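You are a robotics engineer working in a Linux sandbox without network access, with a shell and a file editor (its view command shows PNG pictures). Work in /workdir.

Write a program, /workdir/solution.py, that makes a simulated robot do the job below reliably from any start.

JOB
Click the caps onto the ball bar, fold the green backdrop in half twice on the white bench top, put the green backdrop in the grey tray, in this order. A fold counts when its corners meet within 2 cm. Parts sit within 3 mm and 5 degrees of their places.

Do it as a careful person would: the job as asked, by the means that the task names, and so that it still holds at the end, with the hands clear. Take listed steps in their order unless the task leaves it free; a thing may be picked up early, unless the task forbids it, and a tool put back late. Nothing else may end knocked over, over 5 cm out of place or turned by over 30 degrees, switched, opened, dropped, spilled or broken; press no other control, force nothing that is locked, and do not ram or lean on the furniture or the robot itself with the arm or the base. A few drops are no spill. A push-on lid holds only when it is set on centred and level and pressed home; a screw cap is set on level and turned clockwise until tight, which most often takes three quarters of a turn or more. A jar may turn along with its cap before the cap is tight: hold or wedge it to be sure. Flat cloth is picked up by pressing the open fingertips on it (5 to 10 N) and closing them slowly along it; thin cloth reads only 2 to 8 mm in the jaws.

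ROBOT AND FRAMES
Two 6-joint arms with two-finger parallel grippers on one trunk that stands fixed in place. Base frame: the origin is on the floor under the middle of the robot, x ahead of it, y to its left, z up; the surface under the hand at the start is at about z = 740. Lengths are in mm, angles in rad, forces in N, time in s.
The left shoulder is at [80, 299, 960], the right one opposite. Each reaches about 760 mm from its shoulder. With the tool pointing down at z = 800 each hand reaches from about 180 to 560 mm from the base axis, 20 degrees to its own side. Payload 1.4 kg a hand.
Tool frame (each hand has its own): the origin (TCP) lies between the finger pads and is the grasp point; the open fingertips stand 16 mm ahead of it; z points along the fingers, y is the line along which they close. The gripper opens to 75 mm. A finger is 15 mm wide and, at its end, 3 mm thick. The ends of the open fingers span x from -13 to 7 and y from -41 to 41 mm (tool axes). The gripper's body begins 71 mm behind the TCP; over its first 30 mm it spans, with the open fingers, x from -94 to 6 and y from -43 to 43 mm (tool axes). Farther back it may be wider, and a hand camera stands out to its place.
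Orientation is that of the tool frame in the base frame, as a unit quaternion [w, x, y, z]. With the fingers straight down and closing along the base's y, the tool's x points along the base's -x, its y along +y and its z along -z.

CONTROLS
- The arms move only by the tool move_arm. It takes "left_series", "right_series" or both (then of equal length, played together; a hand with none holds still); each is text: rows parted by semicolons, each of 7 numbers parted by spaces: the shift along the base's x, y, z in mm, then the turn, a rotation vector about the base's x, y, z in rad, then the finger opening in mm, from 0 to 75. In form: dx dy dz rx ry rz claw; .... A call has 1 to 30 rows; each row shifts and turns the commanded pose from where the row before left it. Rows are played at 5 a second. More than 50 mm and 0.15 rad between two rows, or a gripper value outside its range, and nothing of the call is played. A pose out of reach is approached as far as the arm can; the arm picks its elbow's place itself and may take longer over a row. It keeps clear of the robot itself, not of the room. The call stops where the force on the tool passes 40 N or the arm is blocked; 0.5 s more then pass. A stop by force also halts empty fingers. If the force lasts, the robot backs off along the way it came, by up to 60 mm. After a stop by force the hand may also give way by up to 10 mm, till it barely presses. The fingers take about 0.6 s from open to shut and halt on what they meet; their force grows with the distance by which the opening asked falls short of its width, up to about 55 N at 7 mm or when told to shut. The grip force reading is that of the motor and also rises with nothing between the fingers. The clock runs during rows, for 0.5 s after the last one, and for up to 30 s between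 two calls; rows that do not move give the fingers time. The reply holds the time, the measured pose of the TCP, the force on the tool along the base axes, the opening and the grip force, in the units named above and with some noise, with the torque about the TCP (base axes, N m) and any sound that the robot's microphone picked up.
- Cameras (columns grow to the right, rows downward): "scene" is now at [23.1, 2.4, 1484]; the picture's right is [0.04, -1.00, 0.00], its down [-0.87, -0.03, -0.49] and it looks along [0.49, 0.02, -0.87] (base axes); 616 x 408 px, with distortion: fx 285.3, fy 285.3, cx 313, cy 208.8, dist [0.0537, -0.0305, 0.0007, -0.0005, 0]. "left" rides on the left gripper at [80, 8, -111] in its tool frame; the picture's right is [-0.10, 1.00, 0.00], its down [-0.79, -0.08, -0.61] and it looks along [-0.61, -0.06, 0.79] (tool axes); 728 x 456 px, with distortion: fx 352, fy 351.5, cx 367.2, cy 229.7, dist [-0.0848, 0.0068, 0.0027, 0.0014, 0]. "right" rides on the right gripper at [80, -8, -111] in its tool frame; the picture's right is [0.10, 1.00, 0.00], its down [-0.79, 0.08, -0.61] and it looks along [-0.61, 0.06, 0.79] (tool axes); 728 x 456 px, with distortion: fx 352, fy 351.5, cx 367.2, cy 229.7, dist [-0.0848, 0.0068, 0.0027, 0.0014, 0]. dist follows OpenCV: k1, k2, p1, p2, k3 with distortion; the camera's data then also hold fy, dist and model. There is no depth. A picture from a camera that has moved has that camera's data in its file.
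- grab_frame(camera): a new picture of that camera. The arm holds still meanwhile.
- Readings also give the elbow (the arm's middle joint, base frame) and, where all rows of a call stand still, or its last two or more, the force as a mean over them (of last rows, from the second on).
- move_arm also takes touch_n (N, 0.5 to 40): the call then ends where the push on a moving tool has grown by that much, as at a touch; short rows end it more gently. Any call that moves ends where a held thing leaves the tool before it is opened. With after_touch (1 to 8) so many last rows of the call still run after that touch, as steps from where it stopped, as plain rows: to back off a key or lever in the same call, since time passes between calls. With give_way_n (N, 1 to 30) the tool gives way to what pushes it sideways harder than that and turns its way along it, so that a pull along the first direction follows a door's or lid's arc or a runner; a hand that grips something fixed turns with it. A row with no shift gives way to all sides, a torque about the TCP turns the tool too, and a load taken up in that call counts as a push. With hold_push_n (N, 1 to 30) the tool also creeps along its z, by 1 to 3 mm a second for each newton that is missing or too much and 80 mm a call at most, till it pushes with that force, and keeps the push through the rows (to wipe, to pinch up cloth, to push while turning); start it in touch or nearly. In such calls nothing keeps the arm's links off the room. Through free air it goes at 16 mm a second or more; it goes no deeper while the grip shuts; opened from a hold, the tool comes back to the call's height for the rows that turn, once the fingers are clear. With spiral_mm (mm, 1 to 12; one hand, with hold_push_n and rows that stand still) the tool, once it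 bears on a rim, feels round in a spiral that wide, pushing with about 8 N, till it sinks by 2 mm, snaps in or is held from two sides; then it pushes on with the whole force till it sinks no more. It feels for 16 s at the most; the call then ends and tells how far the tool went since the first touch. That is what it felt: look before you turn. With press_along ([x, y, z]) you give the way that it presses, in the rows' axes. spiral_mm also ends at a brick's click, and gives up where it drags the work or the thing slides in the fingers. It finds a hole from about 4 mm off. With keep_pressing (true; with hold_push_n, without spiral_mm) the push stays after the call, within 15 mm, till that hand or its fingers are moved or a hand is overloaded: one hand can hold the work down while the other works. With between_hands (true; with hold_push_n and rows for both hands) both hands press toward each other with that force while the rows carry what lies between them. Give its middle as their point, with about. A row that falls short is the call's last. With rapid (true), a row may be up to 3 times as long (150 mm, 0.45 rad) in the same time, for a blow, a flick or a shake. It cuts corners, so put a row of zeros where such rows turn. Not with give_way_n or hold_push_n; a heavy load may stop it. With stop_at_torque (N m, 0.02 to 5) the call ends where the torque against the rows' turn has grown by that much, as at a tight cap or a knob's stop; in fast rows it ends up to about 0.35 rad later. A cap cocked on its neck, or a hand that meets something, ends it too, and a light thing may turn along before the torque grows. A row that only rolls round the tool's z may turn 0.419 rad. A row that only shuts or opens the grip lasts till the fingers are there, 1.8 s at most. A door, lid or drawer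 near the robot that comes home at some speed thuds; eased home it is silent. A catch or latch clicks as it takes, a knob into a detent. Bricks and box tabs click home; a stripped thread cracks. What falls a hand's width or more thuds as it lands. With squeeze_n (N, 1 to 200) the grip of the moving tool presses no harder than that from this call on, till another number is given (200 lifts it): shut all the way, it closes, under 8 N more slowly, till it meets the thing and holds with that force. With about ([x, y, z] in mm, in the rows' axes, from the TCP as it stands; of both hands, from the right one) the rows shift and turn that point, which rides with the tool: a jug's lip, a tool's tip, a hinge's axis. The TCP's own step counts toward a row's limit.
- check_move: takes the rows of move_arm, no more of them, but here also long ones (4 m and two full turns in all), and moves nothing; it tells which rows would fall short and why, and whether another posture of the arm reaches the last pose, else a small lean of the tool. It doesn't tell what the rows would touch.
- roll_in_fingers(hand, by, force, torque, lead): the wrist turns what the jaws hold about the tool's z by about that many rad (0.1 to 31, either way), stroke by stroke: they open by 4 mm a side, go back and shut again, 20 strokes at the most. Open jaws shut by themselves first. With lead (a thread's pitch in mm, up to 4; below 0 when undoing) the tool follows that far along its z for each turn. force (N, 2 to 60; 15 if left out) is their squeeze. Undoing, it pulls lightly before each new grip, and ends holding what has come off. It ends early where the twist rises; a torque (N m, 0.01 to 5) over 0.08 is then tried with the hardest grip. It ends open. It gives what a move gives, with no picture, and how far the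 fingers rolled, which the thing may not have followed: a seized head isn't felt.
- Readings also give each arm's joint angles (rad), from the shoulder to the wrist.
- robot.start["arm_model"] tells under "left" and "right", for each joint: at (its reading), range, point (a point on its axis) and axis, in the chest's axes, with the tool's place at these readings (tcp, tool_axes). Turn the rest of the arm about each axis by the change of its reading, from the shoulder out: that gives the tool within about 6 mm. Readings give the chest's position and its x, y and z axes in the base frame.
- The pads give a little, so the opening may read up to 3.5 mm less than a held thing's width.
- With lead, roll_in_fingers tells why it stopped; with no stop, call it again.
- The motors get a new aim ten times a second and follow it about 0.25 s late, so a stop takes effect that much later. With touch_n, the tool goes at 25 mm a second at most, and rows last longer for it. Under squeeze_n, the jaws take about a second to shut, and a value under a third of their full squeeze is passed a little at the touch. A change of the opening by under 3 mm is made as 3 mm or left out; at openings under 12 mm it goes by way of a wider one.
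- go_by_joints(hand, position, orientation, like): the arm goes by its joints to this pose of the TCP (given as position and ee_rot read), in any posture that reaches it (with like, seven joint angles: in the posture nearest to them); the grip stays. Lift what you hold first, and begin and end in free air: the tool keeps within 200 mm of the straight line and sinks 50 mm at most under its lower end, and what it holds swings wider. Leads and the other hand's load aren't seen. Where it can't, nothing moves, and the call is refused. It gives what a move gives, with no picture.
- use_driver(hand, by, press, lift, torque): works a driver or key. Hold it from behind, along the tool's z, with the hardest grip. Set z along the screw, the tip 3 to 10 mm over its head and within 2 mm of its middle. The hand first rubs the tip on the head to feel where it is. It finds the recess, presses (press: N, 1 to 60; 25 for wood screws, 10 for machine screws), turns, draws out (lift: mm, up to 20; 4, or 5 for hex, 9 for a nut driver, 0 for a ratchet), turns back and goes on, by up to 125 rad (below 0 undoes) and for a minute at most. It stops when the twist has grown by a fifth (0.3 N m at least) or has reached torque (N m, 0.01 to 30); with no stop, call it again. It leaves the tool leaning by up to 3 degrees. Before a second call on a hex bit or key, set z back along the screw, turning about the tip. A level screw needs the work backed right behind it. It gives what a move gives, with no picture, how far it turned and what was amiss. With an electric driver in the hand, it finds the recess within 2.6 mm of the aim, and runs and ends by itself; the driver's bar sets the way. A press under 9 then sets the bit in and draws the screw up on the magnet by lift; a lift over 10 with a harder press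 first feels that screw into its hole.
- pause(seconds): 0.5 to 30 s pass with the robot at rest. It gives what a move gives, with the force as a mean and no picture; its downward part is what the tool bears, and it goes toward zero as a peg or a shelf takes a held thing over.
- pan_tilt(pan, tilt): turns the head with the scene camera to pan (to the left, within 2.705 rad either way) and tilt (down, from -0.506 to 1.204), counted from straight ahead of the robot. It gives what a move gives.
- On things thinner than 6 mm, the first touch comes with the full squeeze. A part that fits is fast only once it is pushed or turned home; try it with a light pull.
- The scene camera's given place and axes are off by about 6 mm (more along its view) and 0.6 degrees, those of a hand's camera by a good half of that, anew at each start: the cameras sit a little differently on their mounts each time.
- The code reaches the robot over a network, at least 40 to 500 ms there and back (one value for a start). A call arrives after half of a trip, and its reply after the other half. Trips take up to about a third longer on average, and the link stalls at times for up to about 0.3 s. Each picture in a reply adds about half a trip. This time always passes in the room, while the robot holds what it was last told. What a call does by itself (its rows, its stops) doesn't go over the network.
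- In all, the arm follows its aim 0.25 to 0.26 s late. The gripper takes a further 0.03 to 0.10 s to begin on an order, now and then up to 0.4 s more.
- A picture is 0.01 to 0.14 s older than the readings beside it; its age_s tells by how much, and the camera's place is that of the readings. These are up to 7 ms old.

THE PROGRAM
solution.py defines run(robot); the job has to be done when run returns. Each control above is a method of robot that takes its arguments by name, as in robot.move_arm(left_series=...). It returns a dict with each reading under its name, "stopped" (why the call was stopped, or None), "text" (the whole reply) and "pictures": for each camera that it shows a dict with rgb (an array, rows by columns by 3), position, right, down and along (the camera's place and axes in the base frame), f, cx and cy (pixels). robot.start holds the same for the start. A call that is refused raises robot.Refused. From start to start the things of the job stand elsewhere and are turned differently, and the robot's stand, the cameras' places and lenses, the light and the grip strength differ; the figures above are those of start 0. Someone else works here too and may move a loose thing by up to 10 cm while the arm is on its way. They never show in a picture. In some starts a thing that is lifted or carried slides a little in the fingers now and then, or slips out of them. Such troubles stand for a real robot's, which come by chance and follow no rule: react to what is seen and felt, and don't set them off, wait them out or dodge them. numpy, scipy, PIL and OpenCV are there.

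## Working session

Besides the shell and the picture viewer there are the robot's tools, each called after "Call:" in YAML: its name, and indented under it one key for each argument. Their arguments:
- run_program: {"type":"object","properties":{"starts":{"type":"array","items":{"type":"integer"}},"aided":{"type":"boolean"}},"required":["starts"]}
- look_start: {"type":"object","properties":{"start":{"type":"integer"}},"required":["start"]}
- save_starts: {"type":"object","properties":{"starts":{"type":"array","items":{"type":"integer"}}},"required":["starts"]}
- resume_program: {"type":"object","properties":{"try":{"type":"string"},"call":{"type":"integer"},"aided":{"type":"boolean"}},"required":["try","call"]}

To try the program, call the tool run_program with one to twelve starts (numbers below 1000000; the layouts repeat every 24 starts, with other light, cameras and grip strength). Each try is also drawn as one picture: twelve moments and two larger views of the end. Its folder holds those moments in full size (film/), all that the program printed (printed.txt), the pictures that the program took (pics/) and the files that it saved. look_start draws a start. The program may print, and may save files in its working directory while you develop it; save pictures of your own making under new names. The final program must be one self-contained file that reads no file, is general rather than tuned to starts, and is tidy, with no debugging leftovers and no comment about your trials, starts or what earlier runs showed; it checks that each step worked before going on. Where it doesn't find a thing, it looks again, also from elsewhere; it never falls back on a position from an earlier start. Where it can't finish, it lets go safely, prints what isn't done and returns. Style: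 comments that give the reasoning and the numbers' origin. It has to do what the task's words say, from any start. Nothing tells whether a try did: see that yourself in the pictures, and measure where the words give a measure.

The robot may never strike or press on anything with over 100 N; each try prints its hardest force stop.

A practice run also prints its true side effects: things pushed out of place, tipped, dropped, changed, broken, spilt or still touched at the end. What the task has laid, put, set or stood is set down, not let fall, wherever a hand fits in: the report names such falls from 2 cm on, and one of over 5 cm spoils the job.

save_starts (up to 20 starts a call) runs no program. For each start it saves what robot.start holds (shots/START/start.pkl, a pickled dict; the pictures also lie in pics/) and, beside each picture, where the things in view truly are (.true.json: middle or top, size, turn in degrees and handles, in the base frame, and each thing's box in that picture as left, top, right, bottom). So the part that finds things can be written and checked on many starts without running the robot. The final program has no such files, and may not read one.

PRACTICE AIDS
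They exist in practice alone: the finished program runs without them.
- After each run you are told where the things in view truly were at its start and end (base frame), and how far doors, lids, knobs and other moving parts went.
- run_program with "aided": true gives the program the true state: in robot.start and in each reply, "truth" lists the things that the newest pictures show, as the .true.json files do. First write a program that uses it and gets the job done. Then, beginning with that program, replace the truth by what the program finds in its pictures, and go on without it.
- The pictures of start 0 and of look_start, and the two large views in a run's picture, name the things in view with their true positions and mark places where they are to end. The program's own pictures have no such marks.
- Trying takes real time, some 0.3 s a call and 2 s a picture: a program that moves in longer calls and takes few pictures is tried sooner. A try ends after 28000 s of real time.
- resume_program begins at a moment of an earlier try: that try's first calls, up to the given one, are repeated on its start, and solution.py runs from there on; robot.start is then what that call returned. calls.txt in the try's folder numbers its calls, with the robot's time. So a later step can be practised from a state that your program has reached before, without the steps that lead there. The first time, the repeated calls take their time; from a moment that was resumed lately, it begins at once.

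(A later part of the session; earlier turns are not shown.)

View /workdir/v/a.png

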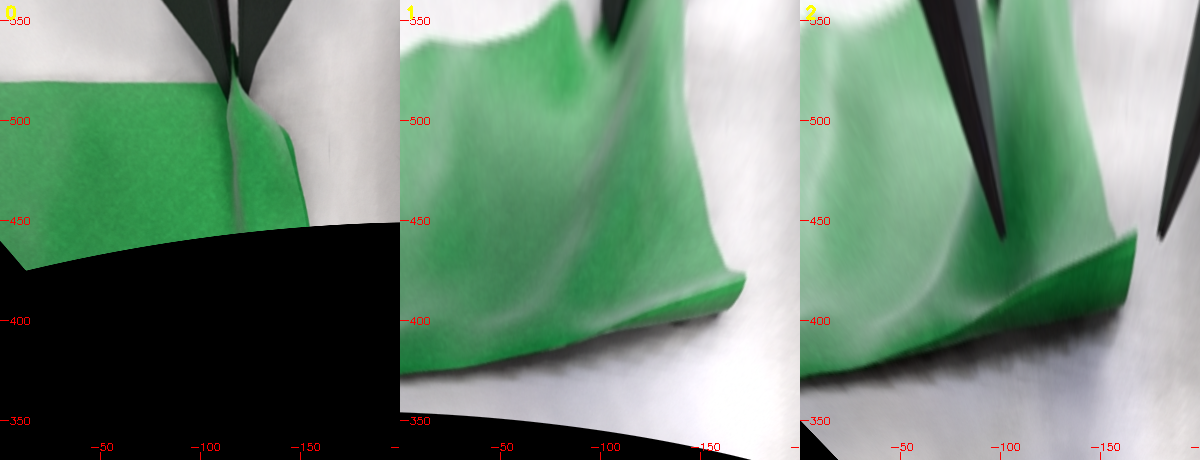

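```bash
cd /workdir && ls && wc -l src/* xdev.py && cat xdev.py
```

```text
__pycache__
build.py
cams.pkl
cl.sh
cm.py
cnt
crop.py
dev.py
fing.pkl
fitcam.py
fiterr.py
fiterr0.py
fiterr2.py
fitfing.py
fitgeo.py
k0.py
kin.py
lay.py
lg.sh
lib.py
mont.py
pics
pk.sh
plan.py
runs
s2.sh
shots
show.sh
sn.sh
solution.py
src
src_bak_0330
start0
t1.py
t10.py
t11.py
t12.py
t13.py
t14.py
t15.py
t16.py
t17.py
t18.py
t19.py
t2.py
t20.py
t21.py
t22.py
t23.py
t24.py
t25.py
t26.py
t27.py
t28.py
t29.py
t3.py
t30.py
t31.py
t32.py
t33.py
t34.py
t4.py
t5.py
t6.py
t7.py
t8.py
t9.py
tab.py
v
vis.py
x1.py
x10.py
x11.py
x12.py
x13.py
x14.py
x15.py
x16.py
x17.py
x18.py
x19.py
x2.py
x20.py
x21.py
x22.py
x23.py
x24.py
x25.py
x26.py
x27.py
x28.py
x29.py
x3.py
x30.py
x31.py
x32.py
x33.py
x34.py
x35.py
x36.py
x37.py
x38.py
x39.py
x4.py
x40.py
x41.py
x42.py
x43.py
x44.py
x5.py
x6.py
x7.py
x8.py
x9.py
xdev.py
  151 src/a_base.py
  598 src/b_vision.py
  117 src/b_zroom.py
  376 src/c_motion.py
  401 src/d_caps.py
  250 xdev.py
 1893 total
#DEV helpers appended to experiments
import pickle,sys,time
np.set_printoptions(precision=2,suppress=True,linewidth=190)
_f=None
def P(*a):
    global _f
    if _f is None:_f=open('log.txt','w')
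    print(*a,file=_f,flush=True)
def T(rig,name): return [t for t in rig.reply.get('truth',[]) if t['name']==name]
def view_pose(cal,hand,target,axes,dist,off=20):
    """tool pose with target at distance dist on the ray `off` degrees from tool z"""
    m=cal.mount[hand][0];ray=np.array([-np.sin(off*DEG),-0.05*SIDE[hand],np.cos(off*DEG)])
    return np.asarray(target,float)-axes@(m+dist*ray),axes
def quick_cal(rig,hands=('left','right')):
    cal=rig.calibration
    for h in SIDE: cal.mount[h]=fit_mount(View(h,rig.robot.start['pictures'][h]))[0]
    bar=np.array(T(rig,'ball bar')[0]['centre']);cal.set_landmark('bar',[bar[0],bar[1],0],[.5,.5,.003])
    park=PARK
    for h in hands:
        o='left' if h=='right' else 'right'
        rig.swing({o:rig.arms[o].angles(park[o])})
        az=heading(bar-arm_root(h))
        L=[(0,10,0,330),(50,0,20,300),(-50,0,-20,300),(0,22,0,290),(30,20,-15,260),(-30,20,15,260),(60,15,25,270),(-60,15,-25,270),(0,0,0,250)] if h=='left' else [(0,35,0,420),(-30,30,20,400),(20,40,-10,380),(-50,20,35,400),(0,50,0,360)]
        for y,l,s,d in L:
            pose=view_pose(cal,h,bar,tool_axes(az+y*DEG,l*DEG,s*DEG),d)
            q,sp=cal.motor_angles(h,pose)
            if sp<10 or pose[0][2]<850 or (q<JOINT_LOW+.1).any() or (q>JOINT_HIGH-.1).any():P('skip',h,y,l,s,sp,pose[0]);continue
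            rig.swing({h:q});v=rig.look(h);ok=cal.see_bar(v);P(h,ok,np.array(getattr(v,'bar_fit',0)),cal.x[cal.INDEX[h][:6]]/DEG)
    rig.swing({h:rig.arms[h].angles(park[h]) for h in SIDE})
def dump(rig,name='state.pkl',**more):
    pickle.dump((rig.calibration.__dict__,{h:{k:v for k,v in a.__dict__.items() if k!='calibration'} for h,a in rig.arms.items()},more),open(name,'wb'));pickle.dump({k:v for k,v in rig.room.__dict__.items() if k!='calibration'},open(name+'.room','wb'))
def restore(robot,path):
    rig=Rig(robot);d=pickle.load(open(path,'rb'));rig.calibration.__dict__.update(d[0])
    c=rig.calibration
    if len(c.x)==59:
        i=np.r_[0:21,24:45,48:65];x=np.zeros(65);x[i]=c.x;C=np.eye(65)*1e-4;C[np.ix_(i,i)]=c.cov;c.x,c.cov=x,C
        for o in(12,36):c.x[o:o+6]+=c.ARM_USUAL[12:18]
    for h in SIDE:rig.arms[h].__dict__.update(d[1][h])
    import os
    rig.room.frame=rig.calibration.bar.copy()
    if os.path.exists(path+'.room'):rig.room.__dict__.update(pickle.load(open(path+'.room','rb')))
    rig.note(robot.start);rig.more=d[2] if len(d)>2 else {};return rig
def cloth(rig):
    c=T(rig,'green backdrop');return np.array(c[0]['own_corners']) if c else None
def st(rig,tag,hands=SIDE):
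    c=T(rig,'green backdrop')
    P(tag,'t',rig.reply['time'],*[f"{h[0]} {rig.arms[h].pose[0].round(1)} e{(rig.arms[h].pose[0]-rig.arms[h].target[0]).round(1)} F{rig.arms[h].force} w{rig.arms[h].width}" for h in hands],c and (np.array(c[0].get('own_corners')).astype(int).tolist(),c[0].get('top_z'),c[0].get('lies_open')))
def tip_pose(p,R):
    "pose whose lowest fingertip corner is at height p.z, tip centre over p"
    low=min((R@[x,0,16])[2] for x in(-7,7));c=R@[0,0,16];return np.array([p[0]-c[0],p[1]-c[1],p[2]-low]),R
def lines(rig,ways,step=15,opening=None,hold=1):
    hs=list(ways);here={h:rig.arms[h].target for h in hs};paths={h:[] for h in hs}
    for k in range(len(ways[hs[0]])):
        n=int(max(max(np.linalg.norm(ways[h][k][0]-here[h][0]),300*np.linalg.norm(turn_between(here[h][1],ways[h][k][1]))) for h in hs)/step)+1
        for h in hs:
            paths[h]+=[rig.arms[h].angles(blend(here[h],ways[h][k],(i+1)/n)) for i in range(n)];here[h]=ways[h][k]
    rig.follow({h:p+p[-1:]*hold for h,p in paths.items()},opening)
def pinch(rig,poses,w,F=9):
    rig.swing({h:rig.arms[h].angles(shifted(p,60*UP)) for h,p in poses.items()},opening=w)
    lines(rig,{h:[shifted(p,12*UP)] for h,p in poses.items()})
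    lines(rig,{h:[shifted(p,5*UP)] for h,p in poses.items()},step=4)
    for h in poses:rig.settle(h,shifted(poses[h],5*UP),within=1.2)
    lines(rig,{h:[p] for h,p in poses.items()},step=3)
    rows={}
    for h in poses:
        a=rig.arms[h];e=a.give(-F*UP)
        rows[h]=[a.step_to(a.goal,w,e*t) for t in(.5,1,1)]
    rig.play(rows);st(rig,'press',poses)
    rig.play({h:[np.r_[np.zeros(6),x] for x in list(np.arange(w-4,11,-4))+[0,0,0]] for h in poses})
    for h in poses:rig.arms[h].opening=0
    st(rig,'shut',poses)
PARK={'left':(np.array([330,440,1000.]),tool_axes(25*DEG,15*DEG)),'right':(np.array([330,-440,1000.]),tool_axes(-25*DEG,15*DEG))}
def park(rig):rig.swing({h:rig.arms[h].angles(PARK[h]) for h in SIDE})
def pics(rig,*c):
    for x in c:rig.look(x)
_note=Rig.note
KNOWN=('stops so far','time','left_','right_','chest','head pan','truth')
def note(self,reply):
    _note(self,reply)
    extra=[l[:260] for l in reply['text'].splitlines() if not l.startswith(KNOWN) and 'joints allow' not in l]
    if extra and extra!=['taken']:P('  REPLY',reply['time'],extra)
    for h,a in self.arms.items():
        d=(inverse(h,*a.told)[0]-a.q)/DEG
        if getattr(self,'watch',0) and np.abs(d).max()>2.5:P('  OFF',reply['time'],h,d)
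    return reply
Rig.note=note
def cloth_cal(rig):
    cal=rig.calibration;C=cloth(rig);cal.set_landmark('cloth',C[:,:2]+[1,-1],3.0);mid=C.mean(0)
    v=rig.look('scene');P('scene',cal.see_bar(v),cal.see_cloth(v),getattr(v,'cloth_fit',0))
    for h in SIDE:
        s=SIDE[h];n=C[0 if s>0 else 1];f=C[3 if s>0 else 2]
        for tgt,y,l,sd,d in[(mid,0,10,0,330),(mid,-90*s,20,0,330),((n+f)/2,-90*s,0,0,300),(n,-90*s,0,0,220),(n,-20*s,0,0,220),(f,0,30,0,220),(mid,-45*s,25,0,300)]:
            pose=view_pose(cal,h,tgt,turn_about(1,-(l if abs(y)==90 else 0)*DEG)@tool_axes(y*DEG,(0 if abs(y)==90 else l)*DEG,sd*DEG),d,off=15)
            q,sp=cal.motor_angles(h,pose)
            if sp<10 or pose[0][2]<820 or (q<JOINT_LOW+.1).any() or (q>JOINT_HIGH-.1).any() or (pose[0]+pose[1]@[87,0,-120])[0]<195:P('skip',h,y,l,sp,pose[0]);continue
            rig.swing({h:q});v=rig.look(h);pre=v.pose;k=cal.see_cloth(v);ok=cal.see_bar(v)
            P(h,y,l,k,np.array(getattr(v,'cloth_fit',0)),ok,np.array(getattr(v,'bar_fit',0)),'moved',v.pose[0]-pre[0],turn_between(pre[1],v.pose[1])/DEG,cal.x[cal.INDEX[h][:6]]/DEG)
        rig.swing({h:rig.arms[h].angles(PARK[h])})
    P(cal.cloth-C[:,:2],cal.bar)
def press_pose(p,R,w):
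    low=min((R@[x,y,16])[2] for x in(-7,7) for y in(-w/2,w/2));c=R@[0,0,16];return np.array([p[0]-c[0],p[1]-c[1],p[2]-low]),R
def pinch1(rig,poses,w,F=7,rate=4,first=True):
    if first:rig.swing({h:rig.arms[h].angles(shifted(p,50*UP)) for h,p in poses.items()},opening=w)
    lines(rig,{h:[shifted(p,14*UP)] for h,p in poses.items()},opening=w)
    lines(rig,{h:[shifted(p,7*UP)] for h,p in poses.items()},step=4)
    for h in poses:rig.settle(h,shifted(poses[h],7*UP),within=1.0)
    lines(rig,{h:[shifted(p,-2*UP)] for h,p in poses.items()},step=3)
    rows={};out={}
    for h in poses:
        a=rig.arms[h];e=a.give(-F*UP)
        rows[h]=[a.step_to(a.goal,w,e*t) for t in(.5,1,1)]
    rig.play(rows)
    for h in poses:a=rig.arms[h];out[h]=[a.pose[0]-poses[h][0],turn_between(poses[h][1],a.pose[1])/DEG,a.force[2]]
    ws=list(np.arange(w-rate,11,-rate))
    try:rig.play({h:[np.r_[0,0,.05*(-1)**i,0,0,0,x] for i,x in enumerate(ws+ws[-1:]*(len(ws)%2))] for h in poses})
    except Stopped as e:P('STOP',e)
    pics(rig,*poses)
    try:rig.grip({h:0 for h in poses},rows=1)
    except Stopped as e:P('STOP2',e)
    for h in poses:a=rig.arms[h];a.opening=0;out[h]+=[a.pose[0]-poses[h][0],a.width]
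    return out

def pinch2(rig,poses,w,F=6,first=True):
    if first:rig.swing({h:rig.arms[h].angles(shifted(p,50*UP)) for h,p in poses.items()},opening=w)
    lines(rig,{h:[shifted(p,16*UP),shifted(p,12*UP),shifted(p,9*UP)] for h,p in poses.items()},opening=w)
    for h in poses:rig.settle(h,shifted(poses[h],9*UP),within=1.8,tries=2)
    rows={}
    for h in poses:
        a=rig.arms[h];rows[h]=[a.step_to(a.angles(shifted(poses[h],z*UP)),w) for z in(6,3,0)];e=a.give(-F*UP)
        rows[h]+=[a.step_to(a.goal,w,e*t) for t in(.5,1,1)]
    rig.play(rows);st(rig,'press',poses)
    for h in poses:
        a=rig.arms[h];dz=a.pose[0][2]-poses[h][0][2];a.goal=a.angles(shifted(poses[h],dz*UP));e=a.give(-F*UP)
        ws=list(np.arange(w-4,0,-4))+[0,0,0]
        rows[h]=[a.rows_to(a.goal+a.lead+e*(1+.01*(-1)**i),x) for i,x in enumerate(ws)]
    try:rig.play(rows)
    except Stopped as e:P('STOP',e);rig.grip({h:0 for h in poses},rows=1)
    st(rig,'shut',poses)
def edge_pinch(rig,h,edge,d,R,bite=22,gap=9,F=8,tilt=2,sweep=1,first=True,pic=False,rate=3.5):
    a=rig.arms[h];w=bite+gap;R=turn(tilt*DEG*np.cross(d,UP))@R
    pose=press_pose(raised(edge+(bite-w/2)*d,740),R,w)
    if first:rig.swing({h:a.angles(shifted(pose,50*UP))},opening=w)
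    lines(rig,{h:[shifted(pose,16*UP),shifted(pose,12*UP),shifted(pose,9*UP)]},opening=w)
    rig.settle(h,shifted(pose,9*UP),within=1.2,tries=3)
    rows=[a.step_to(a.angles(shifted(pose,z*UP)),w) for z in(6,3,0)];e=a.give(-F*UP)
    rig.play({h:rows+[a.step_to(a.goal,w,e*t) for t in(.5,1,1)]})
    out=[a.pose[0]-pose[0],turn_between(pose[1],a.pose[1])@np.cross(d,UP)/DEG,a.force[2]]
    if pic:rig.look(h)
    pose=shifted(pose,(a.pose[0][2]-pose[0][2])*UP)
    ws=list(np.arange(w-rate,11,-rate))
    rows=[a.step_to(a.angles(shifted(pose,(sweep+.01)*d*(w-x+2*rate)/2)),x,e) for x in ws]
    try:rig.play({h:rows})
    except Stopped as x:out+=['S']
    if pic:rig.look(h)
    try:rig.grip({h:0},rows=1)
    except Stopped as x:out+=['S2']
    out+=[(a.pose[0]-pose[0])@d,'w',a.width]
    return out,shifted(pose,d*sweep*w/2)
def unpinch(rig,poses,outs,w,F=4,rate=4,sweep=1):
    rows={}
    for h,p in poses.items():
        a=rig.arms[h];rows[h]=[a.step_to(a.angles(p),0)];e=a.give(-F*UP);rows[h]+=[a.step_to(a.goal,0,e)]*1
    rig.play(rows);st(rig,'touch',poses)
    for h,p in poses.items():
        a=rig.arms[h];e=a.give(-F*UP)
        rows[h]=[a.step_to(a.angles(shifted(p,(sweep+.01)*outs[h]*min(x+rate,w)/2)),x,e) for x in list(np.arange(8,w,rate))+[w]]
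    rig.play(rows)
def top_pinch(rig,poses,w,F=11,first=True,rate=4,end=None):
    if first:rig.swing({h:rig.arms[h].angles(shifted(p,50*UP)) for h,p in poses.items()},opening=w)
    lines(rig,{h:[shifted(p,16*UP),shifted(p,12*UP),shifted(p,9*UP)] for h,p in poses.items()},opening=w)
    for h in poses:rig.settle(h,shifted(poses[h],9*UP),within=1.2,tries=3)
    rows={}
    for h in poses:
        a=rig.arms[h];rows[h]=[a.step_to(a.angles(shifted(poses[h],z*UP)),w) for z in(6,3,0)];e=a.give(-F*UP)
        rows[h]+=[a.step_to(a.goal,w,e*t) for t in(.5,1,1)]
    rig.play(rows);st(rig,'press',poses)
    cmd={h:inverse(h,*rig.arms[h].told)[0] for h in poses}
    for x in list(np.linspace(w,15,int(round((w-15)/8))+1)[1:])+[0]:
        try:rig.play({h:[np.r_[np.zeros(6),x]] for h in poses})
        except Stopped:rig.play({h:[rig.arms[h].rows_to(cmd[h],x)] for h in poses})
    for h in poses:rig.arms[h].opening=0
    st(rig,'shut',poses);P([rig.reply[h+'_finger_force'] for h in poses])
def variant(L):
    import os
    n=int(open('/workdir/cnt').read()) if os.path.exists('/workdir/cnt') else 0
    open('/workdir/cnt','w').write(str(n+1));P('VARIANT',n,L[n%len(L)]);return L[n%len(L)]
def tipat(p,R):
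    low=min((R@[x,y,16])[2] for x in(-7,7) for y in(-4,4));c=R@[0,0,16];return np.array([p[0]-c[0],p[1]-c[1],p[2]-low]),R
def RR(lean,side,yaw=0):return turn_about(2,yaw)@turn_about(0,side*DEG)@turn_about(1,-lean*DEG)@np.diag([-1.,1,-1])
def tip(a):return a.pose[0]+16*a.pose[1][:,2]
def edge_pinches(rig,spec,bite=20,gap=8,F=8,thick=1.7,first=True,pic=False,lead=0,rate=4):
    "spec {hand:(edge point, inward dir, R)}; inner finger stays put"
    w=bite+gap;poses={}
    for h,(edge,d,R) in spec.items():
        poses[h]=press_pose(raised(edge+(bite-w/2)*d,740),turn((thick/w+1*DEG)*np.cross(d,UP))@R,w)
    if first:rig.swing({h:rig.arms[h].angles(shifted(p,50*UP)) for h,p in poses.items()},opening=w)
    lines(rig,{h:[shifted(p,18*UP),shifted(p,14*UP),shifted(p,11*UP)] for h,p in poses.items()},opening=w)
    for h in poses:rig.settle(h,shifted(poses[h],11*UP),within=1.2,tries=3)
    rows={}
    for h in poses:
        a=rig.arms[h];rows[h]=[a.step_to(a.angles(shifted(poses[h],z*UP)),w) for z in(7,3,0)];e=a.give(-F*UP)
        rows[h]+=[a.step_to(a.goal,w,e*t) for t in(.5,1,1)]
    rig.play(rows)
    if pic:pics(rig,*poses)
    for h in poses:
        a=rig.arms[h];d=spec[h][1];P('press',h,a.pose[0]-poses[h][0],'tilt',turn_between(poses[h][1],a.pose[1])@np.cross(d,UP)/DEG,a.force[2])
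        poses[h]=shifted(poses[h],(a.pose[0][2]-poses[h][0][2])*UP)
    p0={h:rig.arms[h].pose[0] for h in poses}
    ws=list(np.arange(w-rate,11,-rate))+[0,0]
    for attempt in range(3):
        rows={}
        for h in poses:
            a=rig.arms[h];d=spec[h][1];e=a.give(-F*UP+lead*d)
            rows[h]=[a.step_to(a.angles(shifted(poses[h],d*(w-max(x-rate,4))/2)),x,e) for x in ws]
        try:rig.play(rows);break
        except Stopped:ws=[0,0]
    for h in poses:a=rig.arms[h];P('shut',h,'inner moved',(a.pose[0]-p0[h])@spec[h][1]-(w-a.width)/2,'w',a.width,rig.reply[h+'_finger_force'])
    if pic:pics(rig,*poses)
    return {h:shifted(poses[h],spec[h][1]*(w-4)/2) for h in poses}
def RY(yaw,out=0,fwd=0):return turn_about(1,-fwd*DEG)@tool_axes(yaw*DEG,out*DEG)
def true_caps(rig):
    return [(np.array(c['centre']),-level(c['yaw']*DEG) if c['tilt']>45 else -UP) for c in T(rig,'sphere cap')]
def capst(rig,tag):
    a=rig.arms['left'];P(tag,'t',rig.reply['time'],a.pose[0],'e',a.pose[0]-a.target[0],turn_between(a.target[1],a.pose[1])/DEG,'F',a.force,'w',a.width,rig.reply['left_finger_force'],[(c['centre'],c['yaw'],c['tilt']) for c in T(rig,'sphere cap') if np.linalg.norm((c['centre']-a.pose[0])[:2])<45])
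def dump_views(rig):
    for v,_ in rig.views:v.field={k:f.astype(np.float16) for k,f in v.field.items() if 0}
    pickle.dump([(v.__dict__,c) for v,c in rig.views],open('views.pkl','wb'))
def tilt_of(a,pose,d):return turn_between(pose[1],a.pose[1])@np.cross(d,UP)/DEG
def hook_pinch(rig,h,edge,d,R,bite=43,gap=8,F=8,lead=0,thick=1.7,tilt=1,first=True,cams=(),stepw=8,fade=0.0):
    a=rig.arms[h];w=bite+gap
    pose=press_pose(raised(edge+(bite-w/2)*d,740),turn((thick/w+tilt*DEG)*np.cross(d,UP))@R,w)
    if first:rig.swing({h:a.angles(shifted(pose,50*UP))},opening=w)
    lines(rig,{h:[shifted(pose,18*UP),shifted(pose,14*UP),shifted(pose,11*UP)]},opening=w)
    rig.settle(h,shifted(pose,11*UP),within=1.2,tries=3)
    rows=[a.step_to(a.angles(shifted(pose,z*UP)),w) for z in(7,3,0)];e=a.give(-F*UP)
    rig.play({h:rows+[a.step_to(a.goal,w,e*t) for t in(.5,1,1)]});pics(rig,*cams)
    P('press',h,a.pose[0]-pose[0],'tilt',tilt_of(a,pose,d),a.force[2])
    pose=shifted(pose,(a.pose[0][2]-pose[0][2])*UP);p0=a.pose[0];out=[];x=w
    while x>0:
        x0=x;x=x-stepw if x-stepw>13 else 0
        ws=[(x0+x)/2,x] if x else [0,0,0]
        e=a.give(-F*(1-fade*(x==0))*UP+lead*d)
        try:rig.play({h:[a.step_to(a.angles(shifted(pose,d*(w-max(k,4))/2)),k,e) for k in ws]})
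        except Stopped:out.append('S')
        out.append((round(a.width),round((a.pose[0]-p0)@d-(w-a.width)/2),round(tilt_of(a,pose,d),1)))
        if 20<x<29:pics(rig,*cams)
    rig.grip({h:0},rows=1);P('shut',h,out,'w',a.width,rig.reply[h+'_finger_force']);pics(rig,*cams)
    return shifted(pose,d*(w-4)/2)
def observe(rig,h,target,yaw,lean,side,dist):
    rig.swing({h:rig.arms[h].angles(view_pose(rig.calibration,h,target,tool_axes(yaw*DEG,lean*DEG,side*DEG),dist,off=15))},opening=75)
```

```bash
cd /workdir && cat src/c_motion.py
```

```text
# --------------------------------------------------------------------------------------
# Motion
# --------------------------------------------------------------------------------------

STIFFNESS = np.array([80, 80, 80, 10, 10, 10]) * 1000.0  # N mm/rad, from pressing on the bench
ROW_SHIFT, ROW_TURN = 48.0, 0.145  # just inside move_arm's limits for a row
OPEN = 75.0
TURN_WEIGHT = 70.0  # mm of miss that a turn of 1 rad counts as
HEAD_TURNS = [(0.15, 1.03), (0.5, 0.95), (-0.2, 0.95)]  # (pan, tilt); the first shows all of the job
# Raised high and pointing ahead, an arm hides nothing on the bench from the scene camera.
HOME = {hand: (np.array([400.0, 290 * s, 1150]), tool_axes(lean=50 * DEG)) for hand, s in SIDE.items()}


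class Stopped(Exception):
    """A move was cut short by force, or fell short of its pose."""


def as_text(rows):
    return "; ".join(" ".join(f"{v:.5f}" for v in row) for row in rows)


class Arm:
    """One arm's readings, and what it was last told."""

    def __init__(self, hand, calibration, reply):
        self.hand, self.calibration = hand, calibration
        self.read(reply)
        self.goal = self.q  # the motor angles wanted
        self.lead = np.zeros(6)  # the command's lead over them
        self.told = forward(hand, self.q)  # move_arm's rows count from this pose
        self.adrift = False  # True while `told` is only a guess
        self.opening = OPEN

    def read(self, reply):
        self.q = np.delete(np.array(reply[self.hand + "_joint angles"], float), 2)
        self.width = float(reply[self.hand + "_grip_width"])
        self.force = np.array(reply[self.hand + "_wrist_force"], float)

    @property
    def band(self):
        """How far short of its command each joint stops, as measured in slow sweeps.

        Every command leads the wanted angle by that much. At the shoulder and the elbow,
        the friction grows with the lever of the hand's weight.
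        """
        points, _, (tip, _) = arm_chain(self.hand, self.goal)
        shoulder, elbow = np.linalg.norm(((points[4] + tip) / 2 - points[1:3])[:, :2], axis=1)
        return np.array([0.4, 0.25 + 0.0032 * shoulder, 0.35 + 0.0022 * elbow, 1.2, 1.05, 0.72]) * DEG

    @property
    def pull(self):
        """For each joint, from -1 to 1, which way its motor pulls."""
        return np.clip((self.goal + self.lead - self.q) / (0.5 * self.band), -1, 1)

    @property
    def pose(self):
        """Where the tool truly is."""
        return self.calibration.tool_pose(self.hand, self.q, self.pull)

    @property
    def target(self):
        """Where the tool is meant to be."""
        return self.calibration.tool_pose(self.hand, self.goal, np.clip(self.lead / self.band, -1, 1))

    def angles(self, pose):
        return self.calibration.motor_angles(self.hand, pose)[0]

    def give(self, force):
        """How far the commands must lead the joints for the tool to push with this force."""
        points, axes, (tip, _) = arm_chain(self.hand, self.goal)
        return np.cross(axes, tip - points) @ force / STIFFNESS

    def rows_to(self, command, opening):
        """The rows that take the commanded pose to these joint angles."""
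        pose = forward(self.hand, command)
        shift, spin = pose[0] - self.told[0], turn_between(self.told[1], pose[1])
        self.told, self.opening = pose, opening
        return np.r_[shift, spin, opening]

    def step_to(self, q, opening, extra=0.0):
        """The row for one step of a path; `extra` is added to the command, to push."""
        band = self.band
        self.lead = np.clip(self.lead + 8 * (q - self.goal), -band, band)
        self.goal = q
        return self.rows_to(q + self.lead + extra, opening)


class Rig:
    """Moves the arms in true coordinates and takes calibrated pictures."""

    def __init__(self, robot):
        self.robot = robot
        self.calibration = Calibration()
        self.room = Room(self.calibration)
        self.arms = {hand: Arm(hand, self.calibration, robot.start) for hand in SIDE}
        self.reply = robot.start
        self.clicks = 0
        self.head = None

    def note(self, reply):
        self.reply = reply
        self.clicks += "snap" in reply["text"] or "click" in reply["text"]
        for arm in self.arms.values():
            arm.read(reply)
        return reply

    def play(self, rows, **options):
        """Plays {hand: rows} together, splitting rows that are too long for move_arm."""
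        count = max(len(series) for series in rows.values())
        table = np.array([list(series) + [np.r_[np.zeros(6), series[-1][6]]] * (count - len(series))
                          for series in rows.values()])
        size = np.maximum(np.linalg.norm(table[..., :3], axis=2) / ROW_SHIFT,
                          np.linalg.norm(table[..., 3:6], axis=2) / ROW_TURN)
        parts = np.maximum(np.ceil(size.max(0)), 1).astype(int)
        table[..., :6] /= parts[:, None]
        table = np.repeat(table, parts, axis=1)
        for first in range(0, table.shape[1], 30):
            series = {hand + "_series": as_text(part[first:first + 30]) for hand, part in zip(rows, table)}
            self.note(self.robot.move_arm(**series, **options))
            if self.reply["stopped"] or "out of reach" in self.reply["text"]:
                # The robot has changed the commanded pose to about where the arm got to.
                for arm in (self.arms[hand] for hand in rows):
                    arm.lead = arm.lead * ("now the measured one" not in self.reply["text"])
                    arm.goal, arm.told, arm.adrift = arm.q, forward(arm.hand, arm.q + arm.lead), True
                raise Stopped(self.reply["stopped"] or "a pose was out of reach")

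    def anchor(self, hand):
        """Makes the commanded pose known again; go_by_joints is the one absolute command."""
        arm = self.arms[hand]
        if arm.adrift:
            position, axes = forward(hand, arm.q)
            try:
                reply = self.robot.go_by_joints(
                    hand=hand, position=position.tolist(), like=np.insert(arm.q, 2, 0).tolist(),
                    orientation=np.roll(Rotation.from_matrix(axes).as_quat(), 1).tolist())
            except self.robot.Refused:
                return
            arm.goal, arm.lead, arm.told, arm.adrift = arm.q, np.zeros(6), (position, axes), bool(reply["stopped"])
            self.note(reply)

    def follow(self, paths, opening=None, **options):
        """Follows {hand: motor angles for each row}."""
        self.play({hand: [self.arms[hand].step_to(q, self.arms[hand].opening if opening is None else opening)
                          for q in path] for hand, path in paths.items()}, **options)

    def line_path(self, hand, poses, step, start=None):
        """Motor angles along straight lines through these poses, `step` mm to a row."""
        arm, path = self.arms[hand], []
        here = arm.target if start is None else start
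        for pose in poses:
            size = max(np.linalg.norm(pose[0] - here[0]), 300 * np.linalg.norm(turn_between(here[1], pose[1])))
            count = int(size / step) + 1
            path += [arm.angles(blend(here, pose, (k + 1) / count)) for k in range(count)]
            here = pose
        return path

    def line(self, hand, *poses, step=25.0, opening=None, **options):
        path = self.line_path(hand, poses, step)
        self.follow({hand: path + path[-1:]}, opening, **options)

    def joint_path(self, start, end):
        count = int(np.max(np.abs(end - start) / [0.07, 0.08, 0.08, 0.1, 0.12, 0.12])) + 1
        return list(np.linspace(start, end, count + 1)[1:])

    def swing(self, goals, opening=None):
        """Moves in joint space to {hand: motor angles}."""
        for hand in goals:
            self.anchor(hand)
        self.follow({hand: self.joint_path(self.arms[hand].goal, q) + [q] for hand, q in goals.items()}, opening)

    def path_clearance(self, hand, path, opening, held=None, **spared):
        """For each step of a path, the clearance from the room and the other arm; `held` is a cap's centre in tool axes."""
        poses = [self.calibration.tool_pose(hand, q, 0.0) for q in path]
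        poses = np.array([p for p, _ in poses]), np.array([r for _, r in poses])
        other = self.arms["left" if hand == "right" else "right"]
        gap = np.minimum(self.room.clearance(hand, poses, opening, **spared),
                         gap_between(body_balls(hand, poses, opening), body_balls(other.hand, other.pose, other.width)) - 30)
        if held is not None:
            centres = poses[0] + poses[1] @ held
            gap = np.minimum(gap, np.minimum(self.room.distance(centres, **spared), centres[:, 2] - BENCH_Z) - 32)
        return gap

    def allows(self, hand, path):
        """Whether the robot's own planner would follow the path all the way."""
        here, rows = self.arms[hand].told, []
        for k in np.unique(np.linspace(0, len(path) - 1, 30).astype(int)):
            pose = forward(hand, path[k])
            rows.append(np.r_[pose[0] - here[0], turn_between(here[1], pose[1]), self.arms[hand].opening])
            here = pose
        try:
            text = self.robot.check_move(**{hand + "_series": as_text(rows)})["text"]
            if "fall short" in text: P("  CHECK", path[-1], [l[:300] for l in text.splitlines() if "short" in l])  #DEV
            return "fall short" not in text
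        except self.robot.Refused:
            return True  # too long to be checked in one go

    def paths_to(self, hand, pose):
        """Ways to a pose in joint space: direct ones first, then higher ones, then roundabout ones."""
        arm = self.arms[hand]
        start, end, inward = arm.target, arm.angles(pose), np.array([0.2, 0, 0, 0, 0, 0])
        for detour in ("none", "inward", "home"):
            for rise, fall in ((0, 0), (0, 40), (40, 0), (40, 40), (90, 90), (150, 150)):
                a, b = (np.clip(arm.angles(shifted(p, h * UP)), JOINT_LOW + 0.03, JOINT_HIGH - 0.03)
                        for p, h in ((start, rise), (pose, fall)))
                between = {"none": [], "inward": [a + inward, b + inward], "home": [arm.angles(HOME[hand])]}[detour]
                knots = [arm.goal, a, *between, b, end]
                yield [q for c, d in zip(knots, knots[1:]) if np.abs(d - c).max() > 0.02 for q in self.joint_path(c, d)] + [end]

    def travel(self, hand, pose, opening=None, held=None):
        """Takes the first way to a pose that keeps 20 mm clear, or as clear as its ends are; else the clearest."""
        self.anchor(hand)
        arm = self.arms[hand]
        width = max(arm.width, opening or 0)
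        ends = self.path_clearance(hand, [arm.goal, arm.angles(pose)], width, held).min() - 2
        tight = []
        for path in self.paths_to(hand, pose):
            gap = self.path_clearance(hand, path, width, held).min()
            if gap < min(20, ends):
                tight.append((gap, path))
            elif self.allows(hand, path):
                return self.follow({hand: path}, opening)
        P("  TIGHT", ends, [round(g) for g, _ in tight], arm.goal, arm.angles(pose))  #DEV
        for gap, path in sorted(tight, key=lambda way: -way[0]):
            if gap > 2 and self.allows(hand, path):
                return self.follow({hand: path}, opening)
        raise Stopped("there is no clear way")

    def back_off(self, hand):
        """Lifts a hand clear of whatever stopped it, as far as there is room."""
        arm = self.arms[hand]
        for _ in range(2):
            try:
                self.anchor(hand)
                pose = shifted(arm.target, 30 * UP)
                before, after = (self.room.ease(hand, (p[0][None], p[1][None]), arm.width)[0] for p in (arm.target, pose))
                if before < 20 and after > min(before, 2):
                    self.line(hand, pose)
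            except Stopped:
                continue

    def go_home(self, *hands):
        for hand in hands:
            if np.linalg.norm(self.arms[hand].target[0] - HOME[hand][0]) > 40:
                self.travel(hand, HOME[hand])

    def settle(self, hand, pose=None, within=1.2, tries=14):
        """Trims the joints' commands until the tool is at the pose. Gives the miss in mm.

        A joint that is set moving stops again some 0.2 degrees off by chance, so each try
        moves only the set of joints that promises to leave the smallest miss.
        """
        arm = self.arms[hand]
        pose = arm.target if pose is None else pose
        urge = np.zeros(6)  # extra lead for joints that did not budge
        for attempt in range(tries + 1):
            now = arm.pose
            miss = np.r_[pose[0] - now[0], TURN_WEIGHT * turn_between(now[1], pose[1])]
            if np.linalg.norm(miss) < within + 0.2 * attempt or attempt == tries:
                return np.linalg.norm(miss)
            points, axes, (tip, _) = arm_chain(hand, arm.q)
            effect = np.c_[np.cross(axes, tip - points), TURN_WEIGHT * axes].T
            choices = [(chosen, np.linalg.lstsq(effect * chosen, miss, rcond=None)[0]) for chosen in grid(*[(0, 1)] * 6)[1:]]
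            chosen, step = min(choices, key=lambda c: np.sum((miss - effect @ c[1]) ** 2) + np.sum((0.15 * DEG * effect * c[0]) ** 2))
            before, held, way = arm.q, arm.goal + arm.lead - arm.q, np.sign(step)
            lead = way * np.maximum(held * way, 0.8 * arm.band) + urge * (held * way > 0) * way
            # The joints left alone get some slack, or they might jump on later.
            slack = np.clip(held, -0.6 * arm.band, 0.6 * arm.band)
            arm.goal, arm.lead = arm.q + step, np.clip(np.where(chosen, lead, slack), -2 * arm.band, 2 * arm.band)
            self.play({hand: [arm.rows_to(arm.goal + arm.lead, arm.opening), np.r_[np.zeros(6), arm.opening]]})
            urge = 0.1 * arm.band * (chosen * (np.abs(arm.q - before) < 0.04 * DEG))
            self.misses = getattr(self, "misses", []) + [np.linalg.norm(miss)]  #DEV

    def grip(self, openings, rows=3, **options):
        for hand, opening in openings.items():
            self.arms[hand].opening = opening
        self.play({hand: [np.r_[np.zeros(6), opening]] * rows for hand, opening in openings.items()}, **options)

    def turn_head(self, pan, tilt):
        if self.head != (pan, tilt):
            self.head = pan, tilt
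            self.note(self.robot.pan_tilt(pan=pan, tilt=tilt))

    def as_view(self, camera, picture):
        view = View(camera, picture)
        if camera in SIDE:
            arm = self.arms[camera]
            offset, facing = nominal_mount(camera)
            axes = view.read_pose[1] @ facing.T  # the camera's data have more digits than the readings
            view.q, view.pull = inverse(camera, view.read_pose[0] - axes @ offset, axes)[0], arm.pull
            view.hidden = view.cover(gripper_parts(arm.width), self.calibration.mount[camera], 4)
        view.pose = self.calibration.camera_pose(view)
        return view

    def look(self, camera):
        reply = self.robot.grab_frame(camera=camera)
        self.clicks += "snap" in reply["text"] or "click" in reply["text"]
        view = self.as_view(camera, reply["pictures"][camera])
        view.truth = reply.get("truth")  #DEV
        self.views = getattr(self, "views", []) + [(view, set(self.room.capped))]  #DEV
        return view


# --------------------------------------------------------------------------------------
# Looking round
# --------------------------------------------------------------------------------------

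def viewpoints(rig, hand, target, ranges):
    """Comfortable poses from which a hand's camera sees a point past its fingers, and the camera's places."""
    turns = grid(np.arange(-120, 121, 20), np.arange(-30, 61, 15), (-30, 0, 30)) * DEG
    axes = np.array([tool_axes(*row) for row in turns])[:, None]
    sights = np.array([reach * unit([-0.36, across, 1]) for reach in ranges for across in (-0.35, 0, 0.35)])
    eyes = (target - (axes @ sights[..., None])[..., 0]).reshape(-1, 3)
    axes = np.repeat(axes, len(sights), 1).reshape(-1, 3, 3)
    positions = eyes - axes @ rig.calibration.mount[hand][0]
    good = (rig.room.ease(hand, (positions, axes), OPEN) > 14) & (positions[:, 2] > BENCH_Z + 100)
    return (positions[good], axes[good]), eyes[good]


def track_bar(rig, view, unsure=()):
    """Learns from the bar in a view. If it is not where it was, finds it anew. True if it was seen."""
    calibration, capped = rig.calibration, rig.room.capped
    if calibration.see_bar(view, capped, unsure):
        return True
    found = find_bar(view)
    if found is None:
        return False
    state, cov = calibration.x.copy(), calibration.cov.copy()
    calibration.set_landmark("bar", found, [12, 12, 3 * DEG])
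    if calibration.see_bar(view, capped, unsure):
        return True
    calibration.x, calibration.cov = state, cov
    return False


def calibrate(rig, hand, target, learn, count, ranges, turns=np.inf):
    """Pictures a landmark from postures as unlike each other as can be; `learn` takes each view."""
    (positions, axes), _ = viewpoints(rig, hand, target, ranges)
    angles = rig.arms[hand].angles((positions, axes))
    novelty = np.where(np.abs(angles - JOINT_MIDDLE).max(1) < turns, 9 - np.linalg.norm(angles - JOINT_MIDDLE, axis=1), 0)
    used = 0
    for _ in range(2 * count):
        if used == count or not novelty.any():
            break
        k = novelty.argmax()
        novelty = np.minimum(novelty, np.linalg.norm(angles - angles[k], axis=1))
        try:
            rig.travel(hand, (positions[k], axes[k]), OPEN)
        except Stopped:
            rig.anchor(hand)
            continue
        used += bool(learn(rig.look(hand)))
    if used < count / 2:
        raise Failure(f"the {hand} arm could not be calibrated")


def get_bearings(rig):
    """Fits the hand cameras' mounts, finds the bar and calibrates the left arm on it."""
    calibration = rig.calibration
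    for hand in SIDE:
        calibration.mount[hand] = fit_mount(View(hand, rig.robot.start["pictures"][hand]))[0]
    rig.swing({hand: rig.arms[hand].angles(HOME[hand]) for hand in SIDE})  # straight up, into free air
    for pan, tilt in HEAD_TURNS:
        rig.turn_head(pan, tilt)
        view = rig.look("scene")
        found = find_bar(view)
        if found is not None:
            calibration.set_landmark("bar", found, [15, 15, 3 * DEG])
            if calibration.see_bar(view):
                break
    else:
        raise Failure("the ball bar was not found")
    rig.room.frame = calibration.bar.copy()
    calibrate(rig, "left", raised(calibration.bar, BAR_TOP), lambda view: track_bar(rig, view), 7, (290, 360), 1.3)
    rig.room.frame = calibration.bar.copy()
```

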